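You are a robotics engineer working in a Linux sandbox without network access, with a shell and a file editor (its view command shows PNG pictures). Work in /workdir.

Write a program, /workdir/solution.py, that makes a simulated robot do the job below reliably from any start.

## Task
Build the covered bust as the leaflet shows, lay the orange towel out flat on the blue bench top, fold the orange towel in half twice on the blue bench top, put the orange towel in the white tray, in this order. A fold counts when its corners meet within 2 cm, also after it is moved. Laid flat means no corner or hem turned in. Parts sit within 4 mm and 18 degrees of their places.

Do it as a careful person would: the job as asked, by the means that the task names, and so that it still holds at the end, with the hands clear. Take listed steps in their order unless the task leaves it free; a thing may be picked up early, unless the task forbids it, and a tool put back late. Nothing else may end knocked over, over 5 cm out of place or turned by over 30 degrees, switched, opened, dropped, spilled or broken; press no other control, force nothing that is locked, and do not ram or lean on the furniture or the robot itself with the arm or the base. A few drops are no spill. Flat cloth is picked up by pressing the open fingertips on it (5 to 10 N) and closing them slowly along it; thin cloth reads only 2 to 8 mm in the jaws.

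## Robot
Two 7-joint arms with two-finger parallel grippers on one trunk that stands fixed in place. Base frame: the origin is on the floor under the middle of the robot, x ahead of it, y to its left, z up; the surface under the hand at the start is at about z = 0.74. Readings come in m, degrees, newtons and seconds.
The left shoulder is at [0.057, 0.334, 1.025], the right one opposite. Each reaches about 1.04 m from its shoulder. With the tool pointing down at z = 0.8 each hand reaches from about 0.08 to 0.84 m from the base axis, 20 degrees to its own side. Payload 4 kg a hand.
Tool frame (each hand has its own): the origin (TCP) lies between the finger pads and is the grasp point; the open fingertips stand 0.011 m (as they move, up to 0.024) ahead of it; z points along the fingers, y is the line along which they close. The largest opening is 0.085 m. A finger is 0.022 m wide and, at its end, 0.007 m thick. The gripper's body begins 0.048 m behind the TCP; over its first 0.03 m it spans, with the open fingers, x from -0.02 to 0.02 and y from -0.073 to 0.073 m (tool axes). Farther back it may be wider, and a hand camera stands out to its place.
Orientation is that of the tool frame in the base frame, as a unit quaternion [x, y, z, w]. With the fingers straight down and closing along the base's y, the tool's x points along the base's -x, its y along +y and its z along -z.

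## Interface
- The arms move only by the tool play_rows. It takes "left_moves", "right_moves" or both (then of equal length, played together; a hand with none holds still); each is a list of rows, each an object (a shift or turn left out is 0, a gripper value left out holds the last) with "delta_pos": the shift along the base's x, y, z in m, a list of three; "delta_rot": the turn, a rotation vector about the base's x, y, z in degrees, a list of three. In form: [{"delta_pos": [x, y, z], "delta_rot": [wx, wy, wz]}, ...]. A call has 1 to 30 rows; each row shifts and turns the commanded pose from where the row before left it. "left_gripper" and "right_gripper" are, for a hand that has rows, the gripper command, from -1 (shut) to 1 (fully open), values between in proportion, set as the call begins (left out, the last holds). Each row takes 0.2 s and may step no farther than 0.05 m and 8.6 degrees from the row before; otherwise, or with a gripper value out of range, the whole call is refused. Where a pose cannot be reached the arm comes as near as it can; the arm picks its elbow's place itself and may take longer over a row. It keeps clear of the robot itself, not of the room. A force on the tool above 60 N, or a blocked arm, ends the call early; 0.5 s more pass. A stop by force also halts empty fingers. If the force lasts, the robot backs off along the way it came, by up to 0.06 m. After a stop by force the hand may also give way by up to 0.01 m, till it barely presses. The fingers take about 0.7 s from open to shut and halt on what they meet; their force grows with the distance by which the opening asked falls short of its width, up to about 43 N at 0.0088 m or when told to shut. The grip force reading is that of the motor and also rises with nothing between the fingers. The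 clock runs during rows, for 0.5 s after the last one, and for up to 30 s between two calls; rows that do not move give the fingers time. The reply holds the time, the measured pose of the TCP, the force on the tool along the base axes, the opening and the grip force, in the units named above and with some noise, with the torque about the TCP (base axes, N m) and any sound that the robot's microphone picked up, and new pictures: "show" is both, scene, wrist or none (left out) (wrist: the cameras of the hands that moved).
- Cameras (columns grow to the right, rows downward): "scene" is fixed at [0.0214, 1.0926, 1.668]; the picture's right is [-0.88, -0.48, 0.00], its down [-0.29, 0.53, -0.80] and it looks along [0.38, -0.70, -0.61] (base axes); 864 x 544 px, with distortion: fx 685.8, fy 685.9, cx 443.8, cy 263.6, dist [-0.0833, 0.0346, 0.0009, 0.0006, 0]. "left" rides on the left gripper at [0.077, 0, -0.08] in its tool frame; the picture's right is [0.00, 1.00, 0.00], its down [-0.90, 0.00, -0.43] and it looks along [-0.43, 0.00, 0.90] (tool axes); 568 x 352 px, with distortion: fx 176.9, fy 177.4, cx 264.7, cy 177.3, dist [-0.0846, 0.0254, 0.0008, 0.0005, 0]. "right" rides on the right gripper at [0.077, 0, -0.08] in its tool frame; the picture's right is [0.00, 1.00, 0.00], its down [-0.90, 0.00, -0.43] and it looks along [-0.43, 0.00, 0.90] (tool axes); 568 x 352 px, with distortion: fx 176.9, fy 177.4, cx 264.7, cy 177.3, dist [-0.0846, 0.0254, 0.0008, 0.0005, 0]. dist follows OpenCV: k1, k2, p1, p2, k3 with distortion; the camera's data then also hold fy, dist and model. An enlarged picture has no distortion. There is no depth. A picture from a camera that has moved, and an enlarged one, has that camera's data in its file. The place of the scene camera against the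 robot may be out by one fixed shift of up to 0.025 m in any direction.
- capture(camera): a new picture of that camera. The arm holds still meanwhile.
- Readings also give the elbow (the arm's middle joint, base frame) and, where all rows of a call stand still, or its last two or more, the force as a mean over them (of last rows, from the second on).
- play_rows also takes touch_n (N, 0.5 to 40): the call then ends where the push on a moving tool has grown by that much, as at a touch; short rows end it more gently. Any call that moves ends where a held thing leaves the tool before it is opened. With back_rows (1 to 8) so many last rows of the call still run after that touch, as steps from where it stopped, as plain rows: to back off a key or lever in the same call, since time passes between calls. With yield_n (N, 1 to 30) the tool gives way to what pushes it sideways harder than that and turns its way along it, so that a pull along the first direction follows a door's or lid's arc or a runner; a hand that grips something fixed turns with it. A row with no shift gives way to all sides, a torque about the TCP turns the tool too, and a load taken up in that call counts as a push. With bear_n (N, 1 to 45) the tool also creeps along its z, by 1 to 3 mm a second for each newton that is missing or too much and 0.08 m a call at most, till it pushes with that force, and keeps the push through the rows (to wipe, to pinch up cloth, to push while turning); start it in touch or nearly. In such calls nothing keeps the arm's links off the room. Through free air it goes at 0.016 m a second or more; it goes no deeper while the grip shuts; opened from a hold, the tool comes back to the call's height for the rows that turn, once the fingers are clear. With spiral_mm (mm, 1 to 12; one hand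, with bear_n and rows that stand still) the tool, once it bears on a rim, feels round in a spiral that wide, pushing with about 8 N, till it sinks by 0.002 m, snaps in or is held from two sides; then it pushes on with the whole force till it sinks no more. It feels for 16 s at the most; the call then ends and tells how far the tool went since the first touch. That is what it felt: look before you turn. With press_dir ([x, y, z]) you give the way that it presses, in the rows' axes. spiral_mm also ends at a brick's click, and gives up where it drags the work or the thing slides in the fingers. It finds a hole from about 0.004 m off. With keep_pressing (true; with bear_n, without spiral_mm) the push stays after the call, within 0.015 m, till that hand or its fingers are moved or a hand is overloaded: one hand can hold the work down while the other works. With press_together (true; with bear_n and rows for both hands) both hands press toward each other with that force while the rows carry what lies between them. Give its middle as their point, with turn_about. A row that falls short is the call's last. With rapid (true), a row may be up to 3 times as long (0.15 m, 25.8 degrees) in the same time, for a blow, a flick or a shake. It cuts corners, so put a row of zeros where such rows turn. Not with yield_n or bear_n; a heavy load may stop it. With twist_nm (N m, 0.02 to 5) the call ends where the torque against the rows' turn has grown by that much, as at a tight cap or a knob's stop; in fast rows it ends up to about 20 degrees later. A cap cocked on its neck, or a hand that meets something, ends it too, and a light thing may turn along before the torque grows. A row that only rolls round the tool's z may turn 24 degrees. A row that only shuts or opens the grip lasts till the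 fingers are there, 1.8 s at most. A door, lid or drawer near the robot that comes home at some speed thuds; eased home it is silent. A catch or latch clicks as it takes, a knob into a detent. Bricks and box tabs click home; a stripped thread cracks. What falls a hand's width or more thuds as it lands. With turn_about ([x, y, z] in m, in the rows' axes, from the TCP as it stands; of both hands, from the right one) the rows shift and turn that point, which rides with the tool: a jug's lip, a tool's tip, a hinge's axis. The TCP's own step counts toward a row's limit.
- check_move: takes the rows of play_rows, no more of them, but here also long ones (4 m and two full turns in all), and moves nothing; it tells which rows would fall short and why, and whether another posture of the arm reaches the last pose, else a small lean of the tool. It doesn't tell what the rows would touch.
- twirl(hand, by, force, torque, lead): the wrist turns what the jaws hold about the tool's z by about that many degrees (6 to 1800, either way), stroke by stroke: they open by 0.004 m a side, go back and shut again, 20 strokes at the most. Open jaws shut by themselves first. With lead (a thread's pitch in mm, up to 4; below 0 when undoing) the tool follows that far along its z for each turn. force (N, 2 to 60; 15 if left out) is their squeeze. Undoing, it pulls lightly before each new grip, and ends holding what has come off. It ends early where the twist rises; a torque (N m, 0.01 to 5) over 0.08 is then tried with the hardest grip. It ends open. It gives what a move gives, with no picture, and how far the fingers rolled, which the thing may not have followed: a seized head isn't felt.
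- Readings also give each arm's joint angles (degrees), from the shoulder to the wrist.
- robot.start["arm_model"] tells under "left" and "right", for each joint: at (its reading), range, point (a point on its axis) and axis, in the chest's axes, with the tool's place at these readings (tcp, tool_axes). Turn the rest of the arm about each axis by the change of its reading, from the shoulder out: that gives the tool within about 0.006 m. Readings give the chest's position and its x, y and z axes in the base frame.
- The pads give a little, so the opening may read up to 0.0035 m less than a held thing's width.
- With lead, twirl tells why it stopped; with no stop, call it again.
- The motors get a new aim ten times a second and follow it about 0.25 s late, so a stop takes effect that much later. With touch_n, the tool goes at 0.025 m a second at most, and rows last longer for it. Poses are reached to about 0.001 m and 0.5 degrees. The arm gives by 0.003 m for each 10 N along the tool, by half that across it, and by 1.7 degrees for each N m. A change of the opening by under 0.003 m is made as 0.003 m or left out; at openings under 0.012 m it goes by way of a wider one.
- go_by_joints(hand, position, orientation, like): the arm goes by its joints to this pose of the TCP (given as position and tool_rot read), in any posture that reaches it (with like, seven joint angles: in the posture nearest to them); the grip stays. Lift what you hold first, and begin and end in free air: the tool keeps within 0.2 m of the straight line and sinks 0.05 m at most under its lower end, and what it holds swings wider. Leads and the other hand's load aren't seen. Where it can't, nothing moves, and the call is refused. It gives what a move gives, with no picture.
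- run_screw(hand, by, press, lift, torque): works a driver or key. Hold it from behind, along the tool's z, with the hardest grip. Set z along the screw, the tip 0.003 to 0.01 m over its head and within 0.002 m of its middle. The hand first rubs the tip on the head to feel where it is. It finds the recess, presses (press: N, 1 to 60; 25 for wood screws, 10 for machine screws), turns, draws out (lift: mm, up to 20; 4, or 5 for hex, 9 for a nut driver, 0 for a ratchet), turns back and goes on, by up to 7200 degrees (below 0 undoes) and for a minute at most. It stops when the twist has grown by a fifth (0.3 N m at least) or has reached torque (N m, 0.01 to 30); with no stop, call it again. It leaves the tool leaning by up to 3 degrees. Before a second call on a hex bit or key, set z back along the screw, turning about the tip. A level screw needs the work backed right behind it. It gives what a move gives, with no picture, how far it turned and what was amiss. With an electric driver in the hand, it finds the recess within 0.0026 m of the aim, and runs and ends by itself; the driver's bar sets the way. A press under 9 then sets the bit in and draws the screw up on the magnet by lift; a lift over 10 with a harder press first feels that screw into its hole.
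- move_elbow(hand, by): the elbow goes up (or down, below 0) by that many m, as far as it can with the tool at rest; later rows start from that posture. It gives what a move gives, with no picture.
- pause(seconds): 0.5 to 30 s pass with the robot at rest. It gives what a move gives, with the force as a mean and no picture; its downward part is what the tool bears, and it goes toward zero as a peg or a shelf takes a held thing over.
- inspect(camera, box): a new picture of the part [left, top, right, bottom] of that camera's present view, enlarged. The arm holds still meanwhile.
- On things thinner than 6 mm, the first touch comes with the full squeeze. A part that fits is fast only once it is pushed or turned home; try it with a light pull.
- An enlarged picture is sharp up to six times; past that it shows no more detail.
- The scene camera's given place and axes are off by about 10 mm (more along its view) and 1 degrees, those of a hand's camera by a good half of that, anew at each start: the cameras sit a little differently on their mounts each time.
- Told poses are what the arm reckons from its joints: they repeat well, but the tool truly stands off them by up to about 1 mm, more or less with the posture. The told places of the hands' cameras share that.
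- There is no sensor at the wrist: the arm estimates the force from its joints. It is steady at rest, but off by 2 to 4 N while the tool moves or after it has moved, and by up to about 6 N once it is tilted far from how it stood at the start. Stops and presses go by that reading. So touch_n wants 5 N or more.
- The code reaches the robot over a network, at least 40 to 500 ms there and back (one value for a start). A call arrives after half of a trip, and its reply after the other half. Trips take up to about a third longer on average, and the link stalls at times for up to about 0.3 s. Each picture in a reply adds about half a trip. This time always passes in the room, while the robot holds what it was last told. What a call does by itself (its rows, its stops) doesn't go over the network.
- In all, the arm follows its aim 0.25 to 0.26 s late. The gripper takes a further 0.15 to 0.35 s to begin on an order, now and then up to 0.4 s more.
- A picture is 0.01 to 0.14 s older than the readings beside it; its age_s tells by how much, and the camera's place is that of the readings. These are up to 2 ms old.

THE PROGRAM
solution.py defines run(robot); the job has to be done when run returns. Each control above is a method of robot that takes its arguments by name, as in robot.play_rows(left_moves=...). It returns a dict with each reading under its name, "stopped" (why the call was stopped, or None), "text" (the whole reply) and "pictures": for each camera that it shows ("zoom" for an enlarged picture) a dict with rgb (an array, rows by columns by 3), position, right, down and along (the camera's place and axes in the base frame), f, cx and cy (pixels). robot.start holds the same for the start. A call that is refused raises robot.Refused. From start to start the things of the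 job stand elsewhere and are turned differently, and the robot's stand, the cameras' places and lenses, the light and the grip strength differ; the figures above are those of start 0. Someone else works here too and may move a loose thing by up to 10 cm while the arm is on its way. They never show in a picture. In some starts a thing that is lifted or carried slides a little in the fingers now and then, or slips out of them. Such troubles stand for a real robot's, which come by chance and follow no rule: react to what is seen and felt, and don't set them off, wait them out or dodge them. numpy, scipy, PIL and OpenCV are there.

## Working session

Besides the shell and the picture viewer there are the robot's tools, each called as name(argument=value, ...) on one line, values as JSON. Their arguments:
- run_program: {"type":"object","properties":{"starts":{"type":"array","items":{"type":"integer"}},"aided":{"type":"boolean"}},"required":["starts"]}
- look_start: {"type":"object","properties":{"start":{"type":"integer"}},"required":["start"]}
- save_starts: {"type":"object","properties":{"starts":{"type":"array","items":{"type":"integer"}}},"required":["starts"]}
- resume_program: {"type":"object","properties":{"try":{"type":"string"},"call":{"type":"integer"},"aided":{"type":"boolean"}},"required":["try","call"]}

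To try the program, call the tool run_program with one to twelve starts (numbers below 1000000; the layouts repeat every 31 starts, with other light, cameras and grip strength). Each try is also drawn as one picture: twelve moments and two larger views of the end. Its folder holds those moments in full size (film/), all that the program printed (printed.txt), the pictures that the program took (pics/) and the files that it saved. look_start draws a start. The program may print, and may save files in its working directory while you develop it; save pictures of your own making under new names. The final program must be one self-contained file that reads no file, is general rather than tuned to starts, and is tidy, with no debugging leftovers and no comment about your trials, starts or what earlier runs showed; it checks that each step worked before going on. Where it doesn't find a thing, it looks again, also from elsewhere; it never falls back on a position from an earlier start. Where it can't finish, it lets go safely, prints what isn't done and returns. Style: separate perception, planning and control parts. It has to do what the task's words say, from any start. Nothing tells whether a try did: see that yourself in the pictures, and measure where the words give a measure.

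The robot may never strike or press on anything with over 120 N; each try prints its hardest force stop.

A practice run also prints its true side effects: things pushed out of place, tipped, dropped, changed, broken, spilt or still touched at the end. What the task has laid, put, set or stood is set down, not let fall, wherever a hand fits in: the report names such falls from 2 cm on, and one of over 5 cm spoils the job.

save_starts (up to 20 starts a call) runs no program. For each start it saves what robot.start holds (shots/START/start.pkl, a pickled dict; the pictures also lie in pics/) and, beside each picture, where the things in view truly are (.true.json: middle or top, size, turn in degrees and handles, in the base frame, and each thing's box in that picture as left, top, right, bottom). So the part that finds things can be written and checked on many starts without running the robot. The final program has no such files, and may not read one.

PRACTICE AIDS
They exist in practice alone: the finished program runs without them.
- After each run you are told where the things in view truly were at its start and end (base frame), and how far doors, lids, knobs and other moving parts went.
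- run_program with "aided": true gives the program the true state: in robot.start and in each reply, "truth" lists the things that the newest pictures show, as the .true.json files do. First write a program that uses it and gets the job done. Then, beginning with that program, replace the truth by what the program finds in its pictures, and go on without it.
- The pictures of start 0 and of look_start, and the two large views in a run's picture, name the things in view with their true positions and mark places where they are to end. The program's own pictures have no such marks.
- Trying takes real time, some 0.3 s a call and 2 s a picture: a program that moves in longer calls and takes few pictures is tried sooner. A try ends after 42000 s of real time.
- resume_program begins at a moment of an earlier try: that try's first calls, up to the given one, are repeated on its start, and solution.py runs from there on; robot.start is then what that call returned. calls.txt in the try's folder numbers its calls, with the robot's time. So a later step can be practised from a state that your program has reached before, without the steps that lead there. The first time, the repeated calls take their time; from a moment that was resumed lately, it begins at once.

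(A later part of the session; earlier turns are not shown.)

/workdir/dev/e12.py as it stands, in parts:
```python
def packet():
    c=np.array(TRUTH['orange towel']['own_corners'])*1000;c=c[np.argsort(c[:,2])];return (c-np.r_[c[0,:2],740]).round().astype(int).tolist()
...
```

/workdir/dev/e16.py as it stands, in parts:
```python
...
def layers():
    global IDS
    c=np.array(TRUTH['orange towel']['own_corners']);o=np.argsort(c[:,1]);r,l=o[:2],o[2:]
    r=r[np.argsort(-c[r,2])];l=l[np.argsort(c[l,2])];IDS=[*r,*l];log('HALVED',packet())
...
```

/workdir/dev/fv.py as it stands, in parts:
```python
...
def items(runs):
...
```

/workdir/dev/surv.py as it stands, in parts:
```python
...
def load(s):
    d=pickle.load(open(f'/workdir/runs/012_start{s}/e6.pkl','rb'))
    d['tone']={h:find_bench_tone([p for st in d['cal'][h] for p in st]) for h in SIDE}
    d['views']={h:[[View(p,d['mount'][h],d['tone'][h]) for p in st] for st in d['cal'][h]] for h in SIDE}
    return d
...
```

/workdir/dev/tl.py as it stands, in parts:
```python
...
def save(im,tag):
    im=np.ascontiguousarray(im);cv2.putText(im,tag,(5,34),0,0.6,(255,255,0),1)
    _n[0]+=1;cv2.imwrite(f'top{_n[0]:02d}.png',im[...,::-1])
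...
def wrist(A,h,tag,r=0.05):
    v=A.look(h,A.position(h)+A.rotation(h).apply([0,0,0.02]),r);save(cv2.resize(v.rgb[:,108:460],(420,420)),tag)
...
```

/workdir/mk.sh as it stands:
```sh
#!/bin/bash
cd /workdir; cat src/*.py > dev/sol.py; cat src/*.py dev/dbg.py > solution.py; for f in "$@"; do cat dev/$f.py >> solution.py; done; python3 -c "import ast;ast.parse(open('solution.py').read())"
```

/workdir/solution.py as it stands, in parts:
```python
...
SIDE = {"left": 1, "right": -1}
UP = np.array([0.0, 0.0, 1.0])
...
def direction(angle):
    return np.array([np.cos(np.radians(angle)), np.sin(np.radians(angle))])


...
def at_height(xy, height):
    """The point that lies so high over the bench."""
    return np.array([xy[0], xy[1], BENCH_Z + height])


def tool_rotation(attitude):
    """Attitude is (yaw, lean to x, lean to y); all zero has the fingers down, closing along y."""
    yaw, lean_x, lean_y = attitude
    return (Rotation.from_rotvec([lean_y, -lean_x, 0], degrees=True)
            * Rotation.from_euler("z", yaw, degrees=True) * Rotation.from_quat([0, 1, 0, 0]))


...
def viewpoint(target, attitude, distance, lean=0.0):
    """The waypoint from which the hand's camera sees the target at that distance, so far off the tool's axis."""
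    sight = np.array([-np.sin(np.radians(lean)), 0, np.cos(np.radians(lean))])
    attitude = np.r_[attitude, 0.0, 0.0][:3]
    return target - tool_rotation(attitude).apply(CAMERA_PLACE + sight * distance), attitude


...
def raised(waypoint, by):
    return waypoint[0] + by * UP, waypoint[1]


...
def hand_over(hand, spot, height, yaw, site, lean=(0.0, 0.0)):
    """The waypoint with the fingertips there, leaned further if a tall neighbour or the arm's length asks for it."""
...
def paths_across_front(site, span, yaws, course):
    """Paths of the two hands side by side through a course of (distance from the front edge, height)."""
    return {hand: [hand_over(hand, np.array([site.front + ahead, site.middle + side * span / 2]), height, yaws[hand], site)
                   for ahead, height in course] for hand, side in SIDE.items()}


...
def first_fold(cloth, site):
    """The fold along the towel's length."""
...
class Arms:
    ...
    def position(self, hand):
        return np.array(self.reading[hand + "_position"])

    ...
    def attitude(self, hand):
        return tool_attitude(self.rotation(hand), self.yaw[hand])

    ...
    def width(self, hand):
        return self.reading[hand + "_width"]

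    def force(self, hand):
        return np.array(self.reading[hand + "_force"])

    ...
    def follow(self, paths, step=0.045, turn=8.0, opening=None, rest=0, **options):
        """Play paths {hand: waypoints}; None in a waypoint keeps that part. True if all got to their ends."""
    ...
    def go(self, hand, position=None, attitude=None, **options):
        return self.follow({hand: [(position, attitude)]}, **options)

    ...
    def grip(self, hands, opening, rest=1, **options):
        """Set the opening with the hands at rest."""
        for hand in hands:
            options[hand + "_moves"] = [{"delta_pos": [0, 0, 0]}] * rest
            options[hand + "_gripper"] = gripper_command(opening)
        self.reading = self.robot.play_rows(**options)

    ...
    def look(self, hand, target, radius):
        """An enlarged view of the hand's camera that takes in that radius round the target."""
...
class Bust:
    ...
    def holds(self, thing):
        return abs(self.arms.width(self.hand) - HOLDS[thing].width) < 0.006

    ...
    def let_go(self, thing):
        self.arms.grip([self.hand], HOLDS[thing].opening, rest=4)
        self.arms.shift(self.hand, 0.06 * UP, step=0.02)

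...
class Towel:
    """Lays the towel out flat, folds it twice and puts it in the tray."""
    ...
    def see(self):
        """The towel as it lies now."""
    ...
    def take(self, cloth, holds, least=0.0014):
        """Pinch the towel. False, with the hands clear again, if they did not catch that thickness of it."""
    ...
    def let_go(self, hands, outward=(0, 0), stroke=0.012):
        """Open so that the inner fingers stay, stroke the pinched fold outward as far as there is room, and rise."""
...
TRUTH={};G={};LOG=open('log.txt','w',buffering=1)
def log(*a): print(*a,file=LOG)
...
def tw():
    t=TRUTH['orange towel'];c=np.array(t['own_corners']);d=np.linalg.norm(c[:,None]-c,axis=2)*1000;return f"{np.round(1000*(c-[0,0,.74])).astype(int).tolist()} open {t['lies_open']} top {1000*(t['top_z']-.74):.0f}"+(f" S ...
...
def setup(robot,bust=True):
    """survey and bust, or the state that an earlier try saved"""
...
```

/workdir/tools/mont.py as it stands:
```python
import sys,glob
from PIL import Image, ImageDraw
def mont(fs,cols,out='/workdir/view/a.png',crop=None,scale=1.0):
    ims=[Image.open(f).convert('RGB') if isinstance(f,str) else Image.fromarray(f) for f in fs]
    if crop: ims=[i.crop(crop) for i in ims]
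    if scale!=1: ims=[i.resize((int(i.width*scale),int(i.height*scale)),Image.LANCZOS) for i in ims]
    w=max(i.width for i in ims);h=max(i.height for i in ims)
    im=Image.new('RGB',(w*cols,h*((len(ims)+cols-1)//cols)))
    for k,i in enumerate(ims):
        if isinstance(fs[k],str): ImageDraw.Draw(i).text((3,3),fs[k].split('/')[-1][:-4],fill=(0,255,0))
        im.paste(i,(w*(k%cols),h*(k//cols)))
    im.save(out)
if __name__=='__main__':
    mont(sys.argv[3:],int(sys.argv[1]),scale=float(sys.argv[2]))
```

View /workdir/view/a.png

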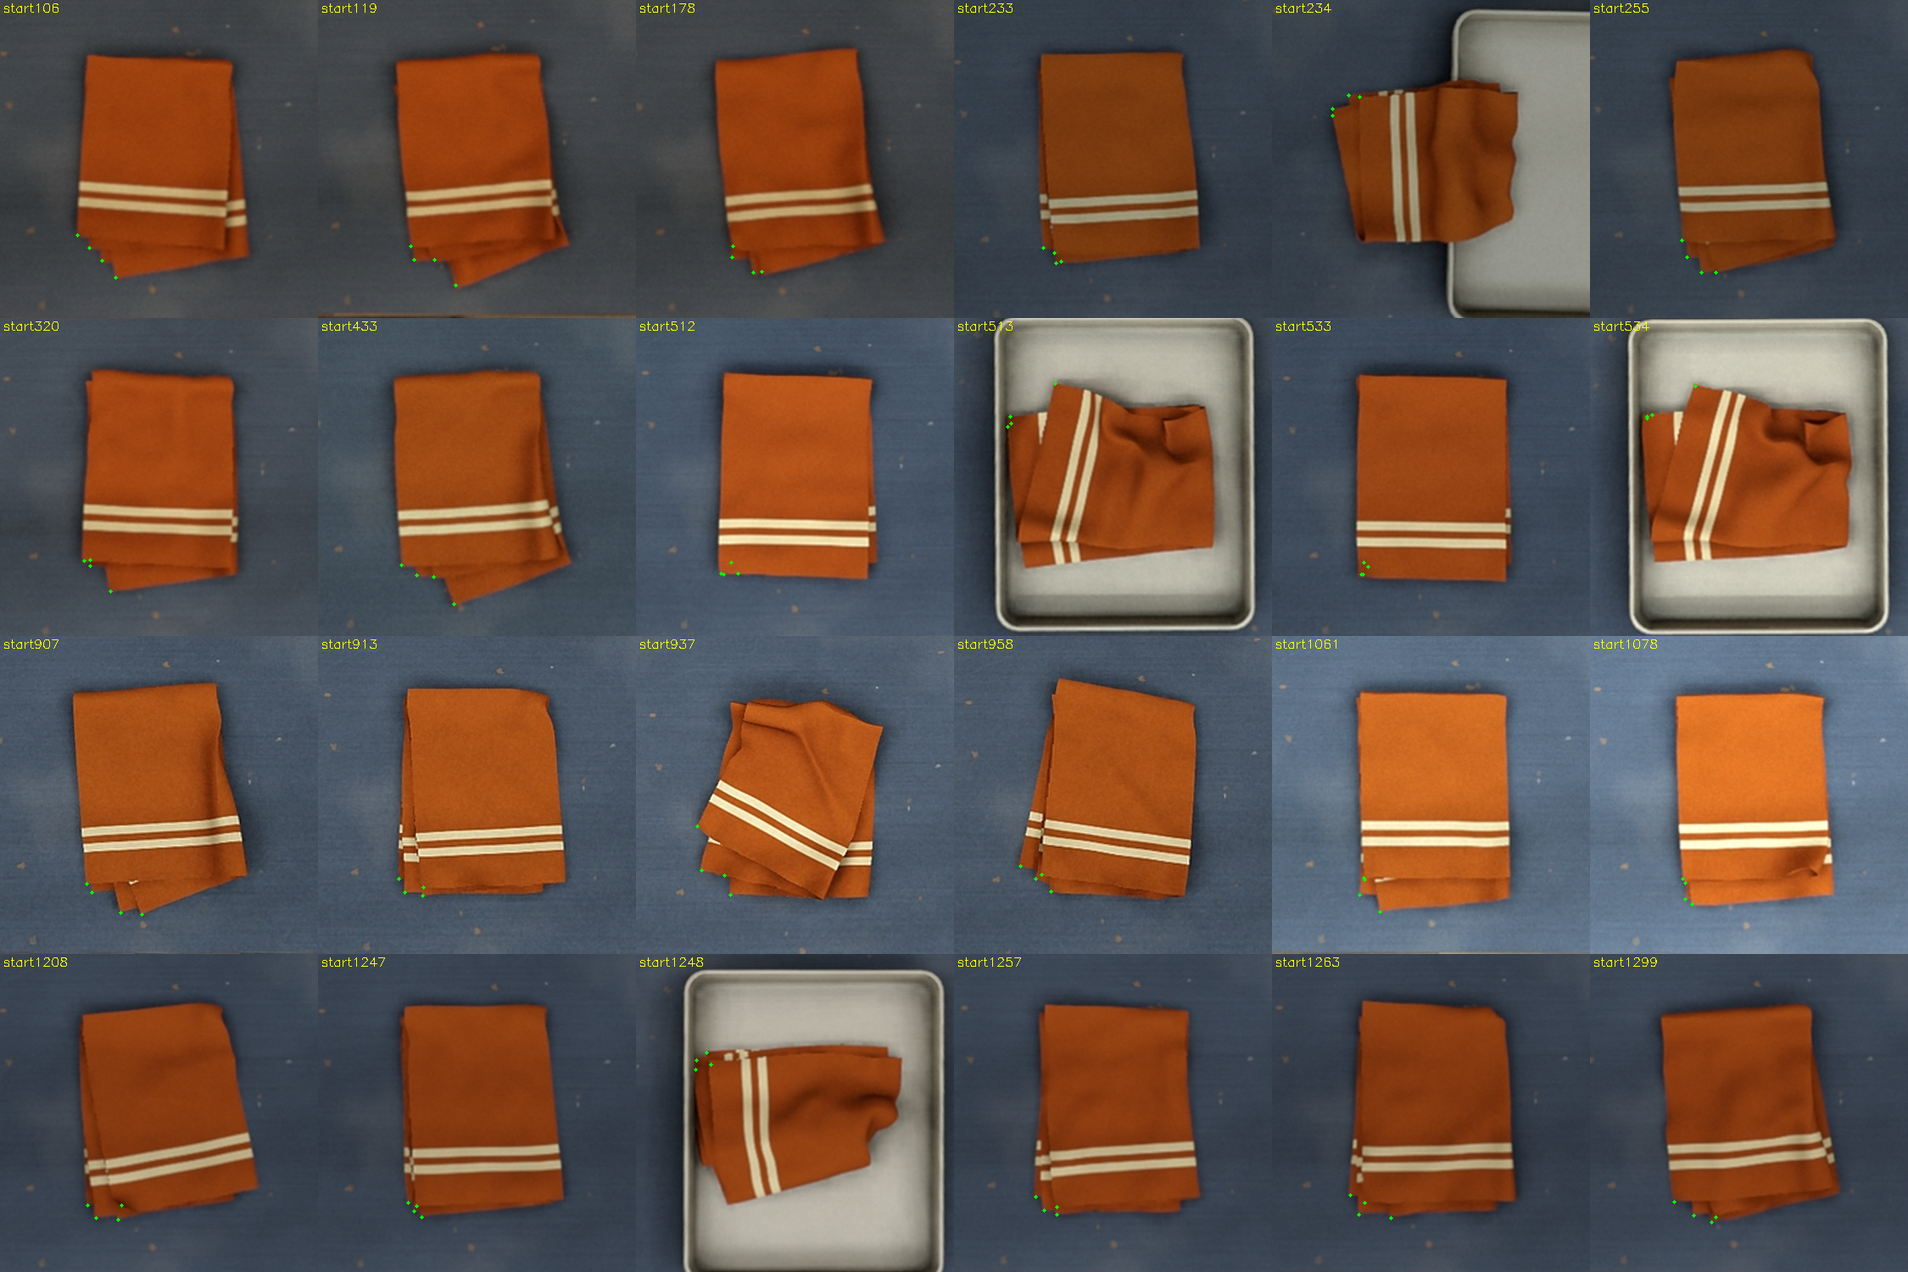

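```bash
cd /workdir && python3 - <<'EOF'
import json,glob,pickle,collections
B={}
for s in range(31):
    for f in glob.glob(f'shots/{s}/pics/*.true.json')+glob.glob(f'shots/{s}/*.true.json'):
        T=json.load(open(f));T=T if isinstance(T,list) else T.get('things',T)
        for t in T:
            if t['name']=='white tray' : B[s]=(round(t.get('centre',t.get('top'))[0]+0.16-0.35,2),round(t.get('centre',t.get('top'))[1]+0.37,2))
d=collections.defaultdict(list)
for s,b in B.items(): d[b].append(s)
for b in sorted(d): print(b,d[b])
m=pickle.load(open('shots/0/start.pkl','rb'))['arm_model']['left']
print(m)
EOF
ls runs/087_start12 runs/087_start12/film; cat runs/087_start1/calls.txt | head -5
```

```text
(0.32, -0.1) [27]
(0.32, -0.05) [20]
(0.32, 0.0) [12, 17]
(0.32, 0.05) [7]
(0.37, -0.15) [1, 19]
(0.37, -0.1) [3, 11, 16, 25, 28, 30]
(0.37, 0.0) [0, 6, 10, 21]
(0.37, 0.05) [13]
(0.42, -0.15) [2, 22]
(0.42, -0.1) [14, 15]
(0.42, -0.05) [4, 5, 9, 18]
(0.42, 0.0) [8, 23, 26]
(0.42, 0.05) [24]
(0.47, -0.1) [29]
{'at': [-37.67, 20.87, -60.8, 84.58, 18.23, 85.13, 157.09], 'range': [[-175.0, 175.0], [-126.0, 126.0], [-175.0, 175.0], [2.0, 145.0], [-175.0, 175.0], [-117.0, 117.0], [-175.0, 175.0]], 'point': [[0.06, 0.33, -0.1284], [0.0567, 0.3343, 0.0], [0.1121, 0.3851, 0.1966], [0.1692, 0.4253, 0.3951], [0.3581, 0.3383, 0.3795], [0.4552, 0.2968, 0.3705], [0.4552, 0.2968, 0.203]], 'axis': [[0.0, 0.0, -1.0], [-0.6111, 0.7916, 0.0], [0.282, 0.2177, 0.9344], [0.3476, 0.8846, -0.311], [0.9169, -0.3901, -0.0847], [0.3915, 0.9202, 0.0008], [0.0005, 0.0007, -1.0]], 'slides': [False, False, False, False, False, False, False], 'tcp': [0.4553, 0.2969, 0.061], 'tool_axes': [[-1.0, 0.0025, -0.0005], [0.0025, 1.0, 0.0007], [0.0005, 0.0007, -1.0]]}
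runs/087_start12:
calls.txt
film
film.png
log.txt
pics
printed.txt
solution.py
state.pkl
top01.pkl
top02.pkl
top03.pkl
top04.pkl
top05.pkl
top06.pkl
top07.pkl
top08.pkl
top09.pkl
top10.pkl
top100.pkl
top101.pkl
top102.pkl
top103.pkl
top104.pkl
top105.pkl
top11.pkl
top12.pkl
top13.pkl
top14.pkl
top15.pkl
top16.pkl
top17.pkl
top18.pkl
top19.pkl
top20.pkl
top21.pkl
top22.pkl
top23.pkl
top24.pkl
top25.pkl
top26.pkl
top27.pkl
top28.pkl
top29.pkl
top30.pkl
top31.pkl
top32.pkl
top33.pkl
top34.pkl
top35.pkl
top36.pkl
top37.pkl
top38.pkl
top39.pkl
top40.pkl
top41.pkl
top42.pkl
top43.pkl
top44.pkl
top45.pkl
top46.pkl
top47.pkl
top48.pkl
top49.pkl
top50.pkl
top51.pkl
top52.pkl
top53.pkl
top54.pkl
top55.pkl
top56.pkl
top57.pkl
top58.pkl
top59.pkl
top60.pkl
top61.pkl
top62.pkl
top63.pkl
top64.pkl
top65.pkl
top66.pkl
top67.pkl
top68.pkl
top69.pkl
top70.pkl
top71.pkl
top72.pkl
top73.pkl
top74.pkl
top75.pkl
top76.pkl
top77.pkl
top78.pkl
top79.pkl
top80.pkl
top81.pkl
top82.pkl
top83.pkl
top84.pkl
top85.pkl
top86.pkl
top87.pkl
top88.pkl
top89.pkl
top90.pkl
top91.pkl
top92.pkl
top93.pkl
top94.pkl
top95.pkl
top96.pkl
top97.pkl
top98.pkl
top99.pkl

runs/087_start12/film:
00_0s.png
01_88s.png
02_183s.png
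03_388s.png
04_759s.png
05_1042s.png
06_1429s.png
07_1956s.png
08_2672s.png
09_3126s.png
10_3656s.png
11_4094s.png
1 2.4 s play_rows
2 7.4 s go_by_joints
3 12.1 s go_by_joints
4 14.6 s play_rows
5 14.7 s inspect
```

View /workdir/runs/087_start12/film.png

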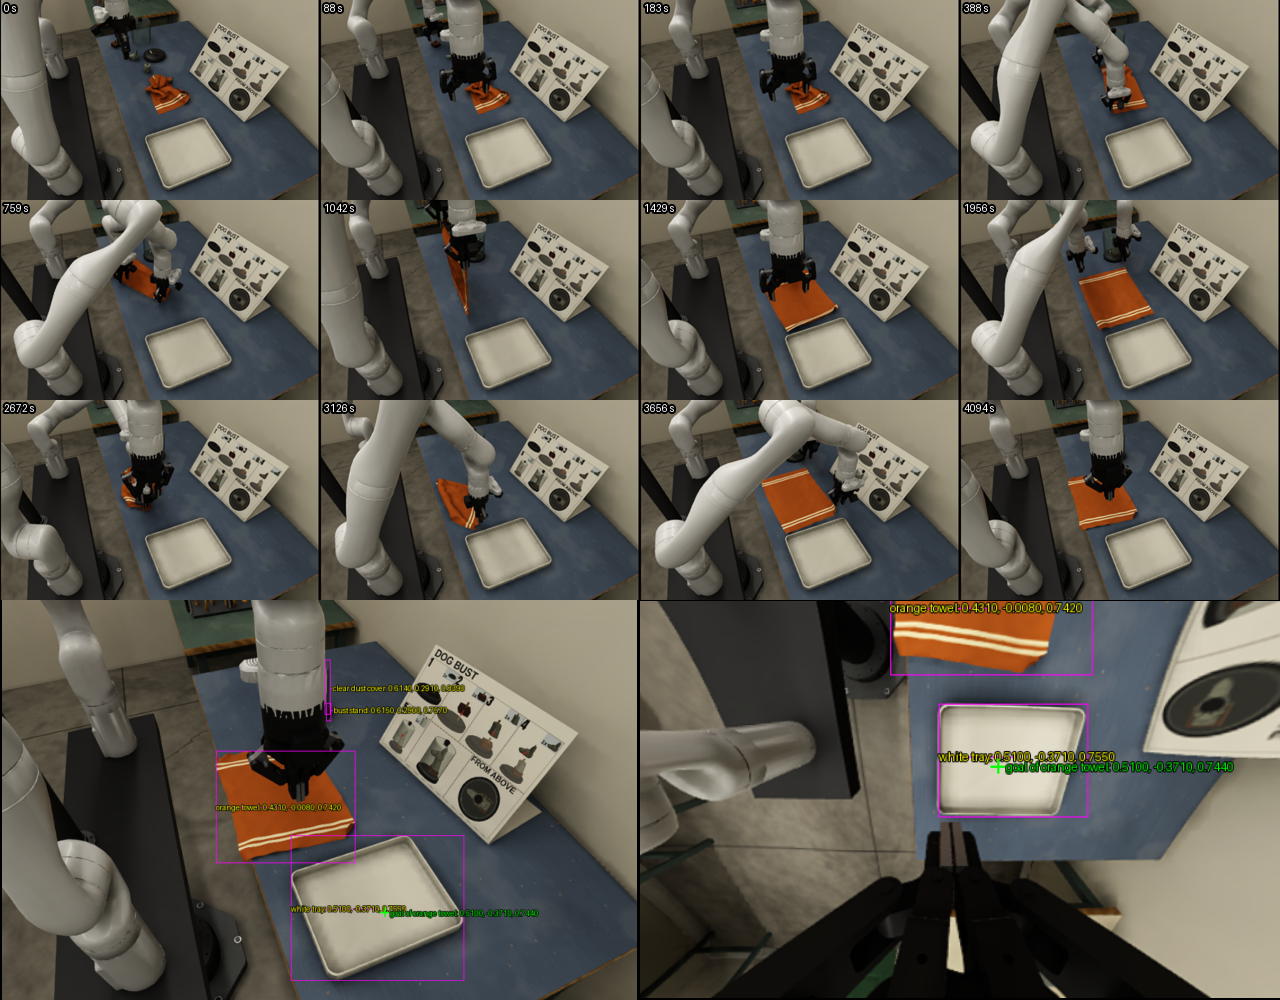

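```bash
cd /workdir && cp -r src dev/src_v2; for s in 1 2 9 12; do grep -E "VIEW[456] |FOLD" runs/087_start$s/log.txt | head -4 | cut -c1-200; grep "site" runs/087_start$s/log.txt | cut -c1-100; done; cat tools/last.sh
cat > dev/f.py <<'EOF'

def tip_reach(o): return np.interp(o,[0,0.02,0.04,0.06,0.085],[0.0238,0.0232,0.0215,0.018,0.011])
def pad_at(point,az,roll,lean,o=0.0):
    att=np.r_[az+roll,lean*direction(az)];R=tool_rotation(att);y=R.apply([0,1,0])
    return np.array(point)-R.apply(UP)*tip_reach(o)+y*np.sign(y[2])*o/2,att
def joints(A,h): log(h,A.reading[h+'_joint angles'],1000*A.position(h),A.attitude(h),'F',A.force(h),'w',round(1000*A.width(h),1))
def shot(A,h,p,r,tag):
    v=A.look(h,np.array(p),r);save(cv2.resize(v.rgb[:,108:460],(330,330)),tag);log(f'#{A.robot.n} {tag} {tc()}');return v
def true_corners(): return np.array(TRUTH['orange towel']['own_corners'])
def true_front(): return TRUTH['white tray']['centre'][0]-0.19 if 'blue bench top_top' not in TRUTH else TRUTH['blue bench top_top']['top'][0]-0.35
def fold1_over(T,c,ends,m=0.01,release=SIDE):
    A=T.arms;f=first_fold(c,T.site);F=true_front();span=np.linalg.norm(f.holds['left'][0].spot-f.holds['right'][0].spot)
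    T.take(c,f.holds);site=T.site._replace(front=F,middle=m);yaws={h:90*s for h,s in SIDE.items()}
    ho=paths_across_front(site,span,yaws,[(-0.045,0.16),(-0.045,0.05)])
    A.follow({h:[raised(f.holds[h][1],0.16),*ho[h]] for h in SIDE},step=0.02,turn=6,rest=2)
    A.follow(paths_across_front(site,span,yaws,[(0.02,0.025)]),step=0.015)
    th=np.degrees(np.arcsin((ends[0]-ends[1])/span));mid=np.array([F+np.mean(ends),m])
    A.follow({h:[hand_over(h,mid+[dx,0]+s*span/2*direction(90-th),z,yaws[h]-th,site) for dx,z in((-0.025,0.02),(0,0.008))] for h,s in SIDE.items()},step=0.015)
    T.site=site;T.let_go(release,(1,0));T.folds=1;T.near=np.array([F+0.06,m]);return th
def under(A,h,xy,az,roll,lean=60,o=0.07,low=0.035,pic=None):
    P=lambda dx,z,o:pad_at(at_height(np.array(xy)+[dx,0],z),az,roll,lean,o)
    ok=A.follow({h:[P(-0.05,0.15,o),P(-0.05,0.03,o)]},opening=o);joints(A,h)
    ok&=A.follow({h:[P(-0.05,-low,o),P(-0.004,-low,o)]},step=0.012,touch_n=8);joints(A,h)
    if pic: pic('open')
    for z,k in((-0.6*low,0.72),(-0.25*low,0.45),(0,0.2),(0.002,0)):
        A.follow({h:[P(-0.002,z,k*o)]},step=0.008,opening=k*o,rest=1)
    A.grip([h],0,rest=2);joints(A,h);return ok
EOF
cat > dev/e18.py <<'EOF'
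def run(robot):
    S,A,P=setup(robot);T=Towel(P);T.near=np.array([T.site.front+0.18,T.site.middle]);c=T.see();F=true_front()
    th=fold1_over(T,c,(0.13,0.085));T.near[1]=-0.001;c=T.see();log('front',F,T.site.front);layers()
    K=true_corners();kr=K[np.argsort(K[:,1])[:2]].mean(0);kl=K[np.argsort(K[:,1])[2:]].mean(0)
    def pic(tag,r=0.12,p=None): shot(A,'right',A.position('left') if p is None else p,r,tag)
    A.go('right',*viewpoint(at_height([F+0.02,-0.12],0),np.r_[-180,0,20],0.36,10))
    xy=np.array([F-0.005,kr[1]+0.018]);under(A,'left',xy,-25,-90,pic=lambda t:(pic(t,0.08),wrist(A,'left',t,0.06)));pic('shut',0.08);wrist(A,'left','shut',0.06)
    A.go('right',*viewpoint(at_height([F+0.05,0.0],0),np.r_[-180,-5,25],0.46,10))
    end=np.array([kl[0]+0.027,kl[1]-0.018])
    def W(s):
        a=np.pi*s;p=xy+(end-xy)*(1-np.cos(a))/2
        return pad_at(at_height(p,0.002+0.012*s+0.12*np.sin(a)),-25+(50-2*th)*s,-90+180*s,60)
    for a,b in((0,.3),(.3,.5),(.5,.7),(.7,.85),(.85,1)):
        log(A.follow({'left':[W(s) for s in np.linspace(a,b,4)[1:]]},step=0.015,turn=6));joints(A,'left');pic(f'flip{b}',0.2,at_height([F+0.06,0.04],0.04))
    wrist(A,'left','end',0.06);az=25-2*th;tip=at_height(end,0.014)
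    A.follow({'left':[pad_at(tip,az,90,60,0.02)]},step=0.005,opening=0.02,rest=2)
    A.follow({'left':[pad_at(tip-np.r_[0.04*direction(az),z],az,90,60,0.02) for z in(0,-0.06)]},step=0.008)
    pic('free',0.15,at_height([F+0.06,0.1],0.0));log('PACKET',packet(),tw())
EOF
./mk.sh x f e16 e18; tail -3 solution.py
```

```text
#202 t330 VIEW4 [[691, -22, 1], [416, -18, 1], [412, -391, 1], [683, -395, 7]] open 1.0 top 9 area 0.99 whole True misfit 3 sides [270.3 373.3 272.2 372.4]
#202 t330 FOLD 1 | w 85.3 F [0.5, 1.2, -0.2] j7 90
#216 t367 VIEW5 [[412, 9, 1], [410, 5, 2], [414, -370, 2], [416, -369, 1]] open 0.51 top 12 PAIRS 5 area 0.50 whole True misfit 4 sides [135.6 374.7 137.6 373.9]
#216 t367 FOLD 2 | w 84.7 F [-0.1, 0.7, -0.3] j7 90
#144 t211 site (np.float64(0.36), np.float64(-0.17999999999999988)) | w 85.3 F [0.6, 0.7, -0.6] j7 9
#219 t418 VIEW4 [[460, 7, 1], [718, 27, 7], [714, -345, 1], [442, -333, 1]] open 0.96 top 16 area 0.95 whole True misfit 10 sides [268.5 339.7 276.5 379.8]
#228 t437 VIEW5 [[456, -13, 11], [717, -16, 7], [714, -388, 1], [441, -378, 1]] open 0.99 top 11 area 0.99 whole True misfit 6 sides [268.1 372.2 273.6 374.7]
#228 t437 FOLD 1 | w 84.8 F [0.7, -1.7, 0.3] j7 87
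#242 t477 VIEW6 [[474, 4, 7], [474, 7, 1], [472, -367, 1], [470, -365, 3]] open 0.5 top 11 PAIRS 7 area 0.50 whole True misfit 6 sides [137.2 371.3 136.9 378.9]
#153 t276 site (np.float64(0.41500000000000004), np.float64(-0.17999999999999988)) | w 85.1 F [0.1, 
#199 t330 VIEW4 [[461, 102, 5], [731, 104, 9], [733, -261, 1], [475, -270, 1]] open 0.98 top 18 area 0.98 whole True misfit 7 sides [273.4 373.4 263.8 372.9]
#207 t346 VIEW5 [[426, 104, 4], [700, 106, 9], [716, -263, 1], [441, -273, 1]] open 1.0 top 12 area 1.00 whole True misfit 4 sides [272.3 376.5 274.  373.4]
#207 t346 FOLD 1 | w 85.1 F [1.6, -0.9, -1.2] j7 90
#221 t382 VIEW6 [[471, 108, 13], [473, 105, 5], [468, -270, 1], [465, -265, 2]] open 0.52 top 13 PAIRS 9 area 0.51 whole True misfit 4 sides [137.7 376.4 136.8 377.2]
#137 t203 site (np.float64(0.41500000000000004), np.float64(-0.0799999999999998)) | w 85.1 F [1.5, -
#208 t424 VIEW4 [[632, -218, 13], [372, -200, 12], [363, 158, 1], [634, 156, 13]] open 1.0 top 17 area 1.01 whole True misfit 13 sides [274.6 373.3 274.8 374.8]
#216 t443 VIEW5 [[671, -220, 8], [407, -199, 12], [401, 157, 1], [673, 158, 10]] open 1.0 top 12 area 1.01 whole True misfit 13 sides [277.5 370.5 276.7 376.7]
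#224 t465 VIEW6 [[671, -220, 8], [402, -205, 15], [401, 157, 1], [673, 157, 10]] open 1.0 top 15 area 1.01 whole True misfit 8 sides [276.  369.9 277.9 377.6]
#224 t465 FOLD 1 | w 85.1 F [-1.4, 0.0, -1.3] j7 90
#147 t278 site (np.float64(0.315), np.float64(-0.02999999999999975)) | w 85.1 F [0.1, -1.5, -1.5] j7
#!/bin/bash
# last.sh N COLS SCALE : logs and pictures of the last N runs
cd /workdir; ds=$(ls -d runs/* | tail -$1)
for d in $ds; do grep -v " [lr] \[\[\|^state\|site\|^True" $d/log.txt | sed 's/| w .*//; s/array//g; s/, /,/g; s/  */ /g; s/area.*misfit/misfit/' | cut -c1-170; done
[ -n "$2" ] && python3 tools/mont.py $2 $3 $(for d in $ds; do ls $d/x*.png; done)
    A.follow({'left':[pad_at(tip,az,90,60,0.02)]},step=0.005,opening=0.02,rest=2)
    A.follow({'left':[pad_at(tip-np.r_[0.04*direction(az),z],az,90,60,0.02) for z in(0,-0.06)]},step=0.008)
    pic('free',0.15,at_height([F+0.06,0.1],0.0));log('PACKET',packet(),tw())
```

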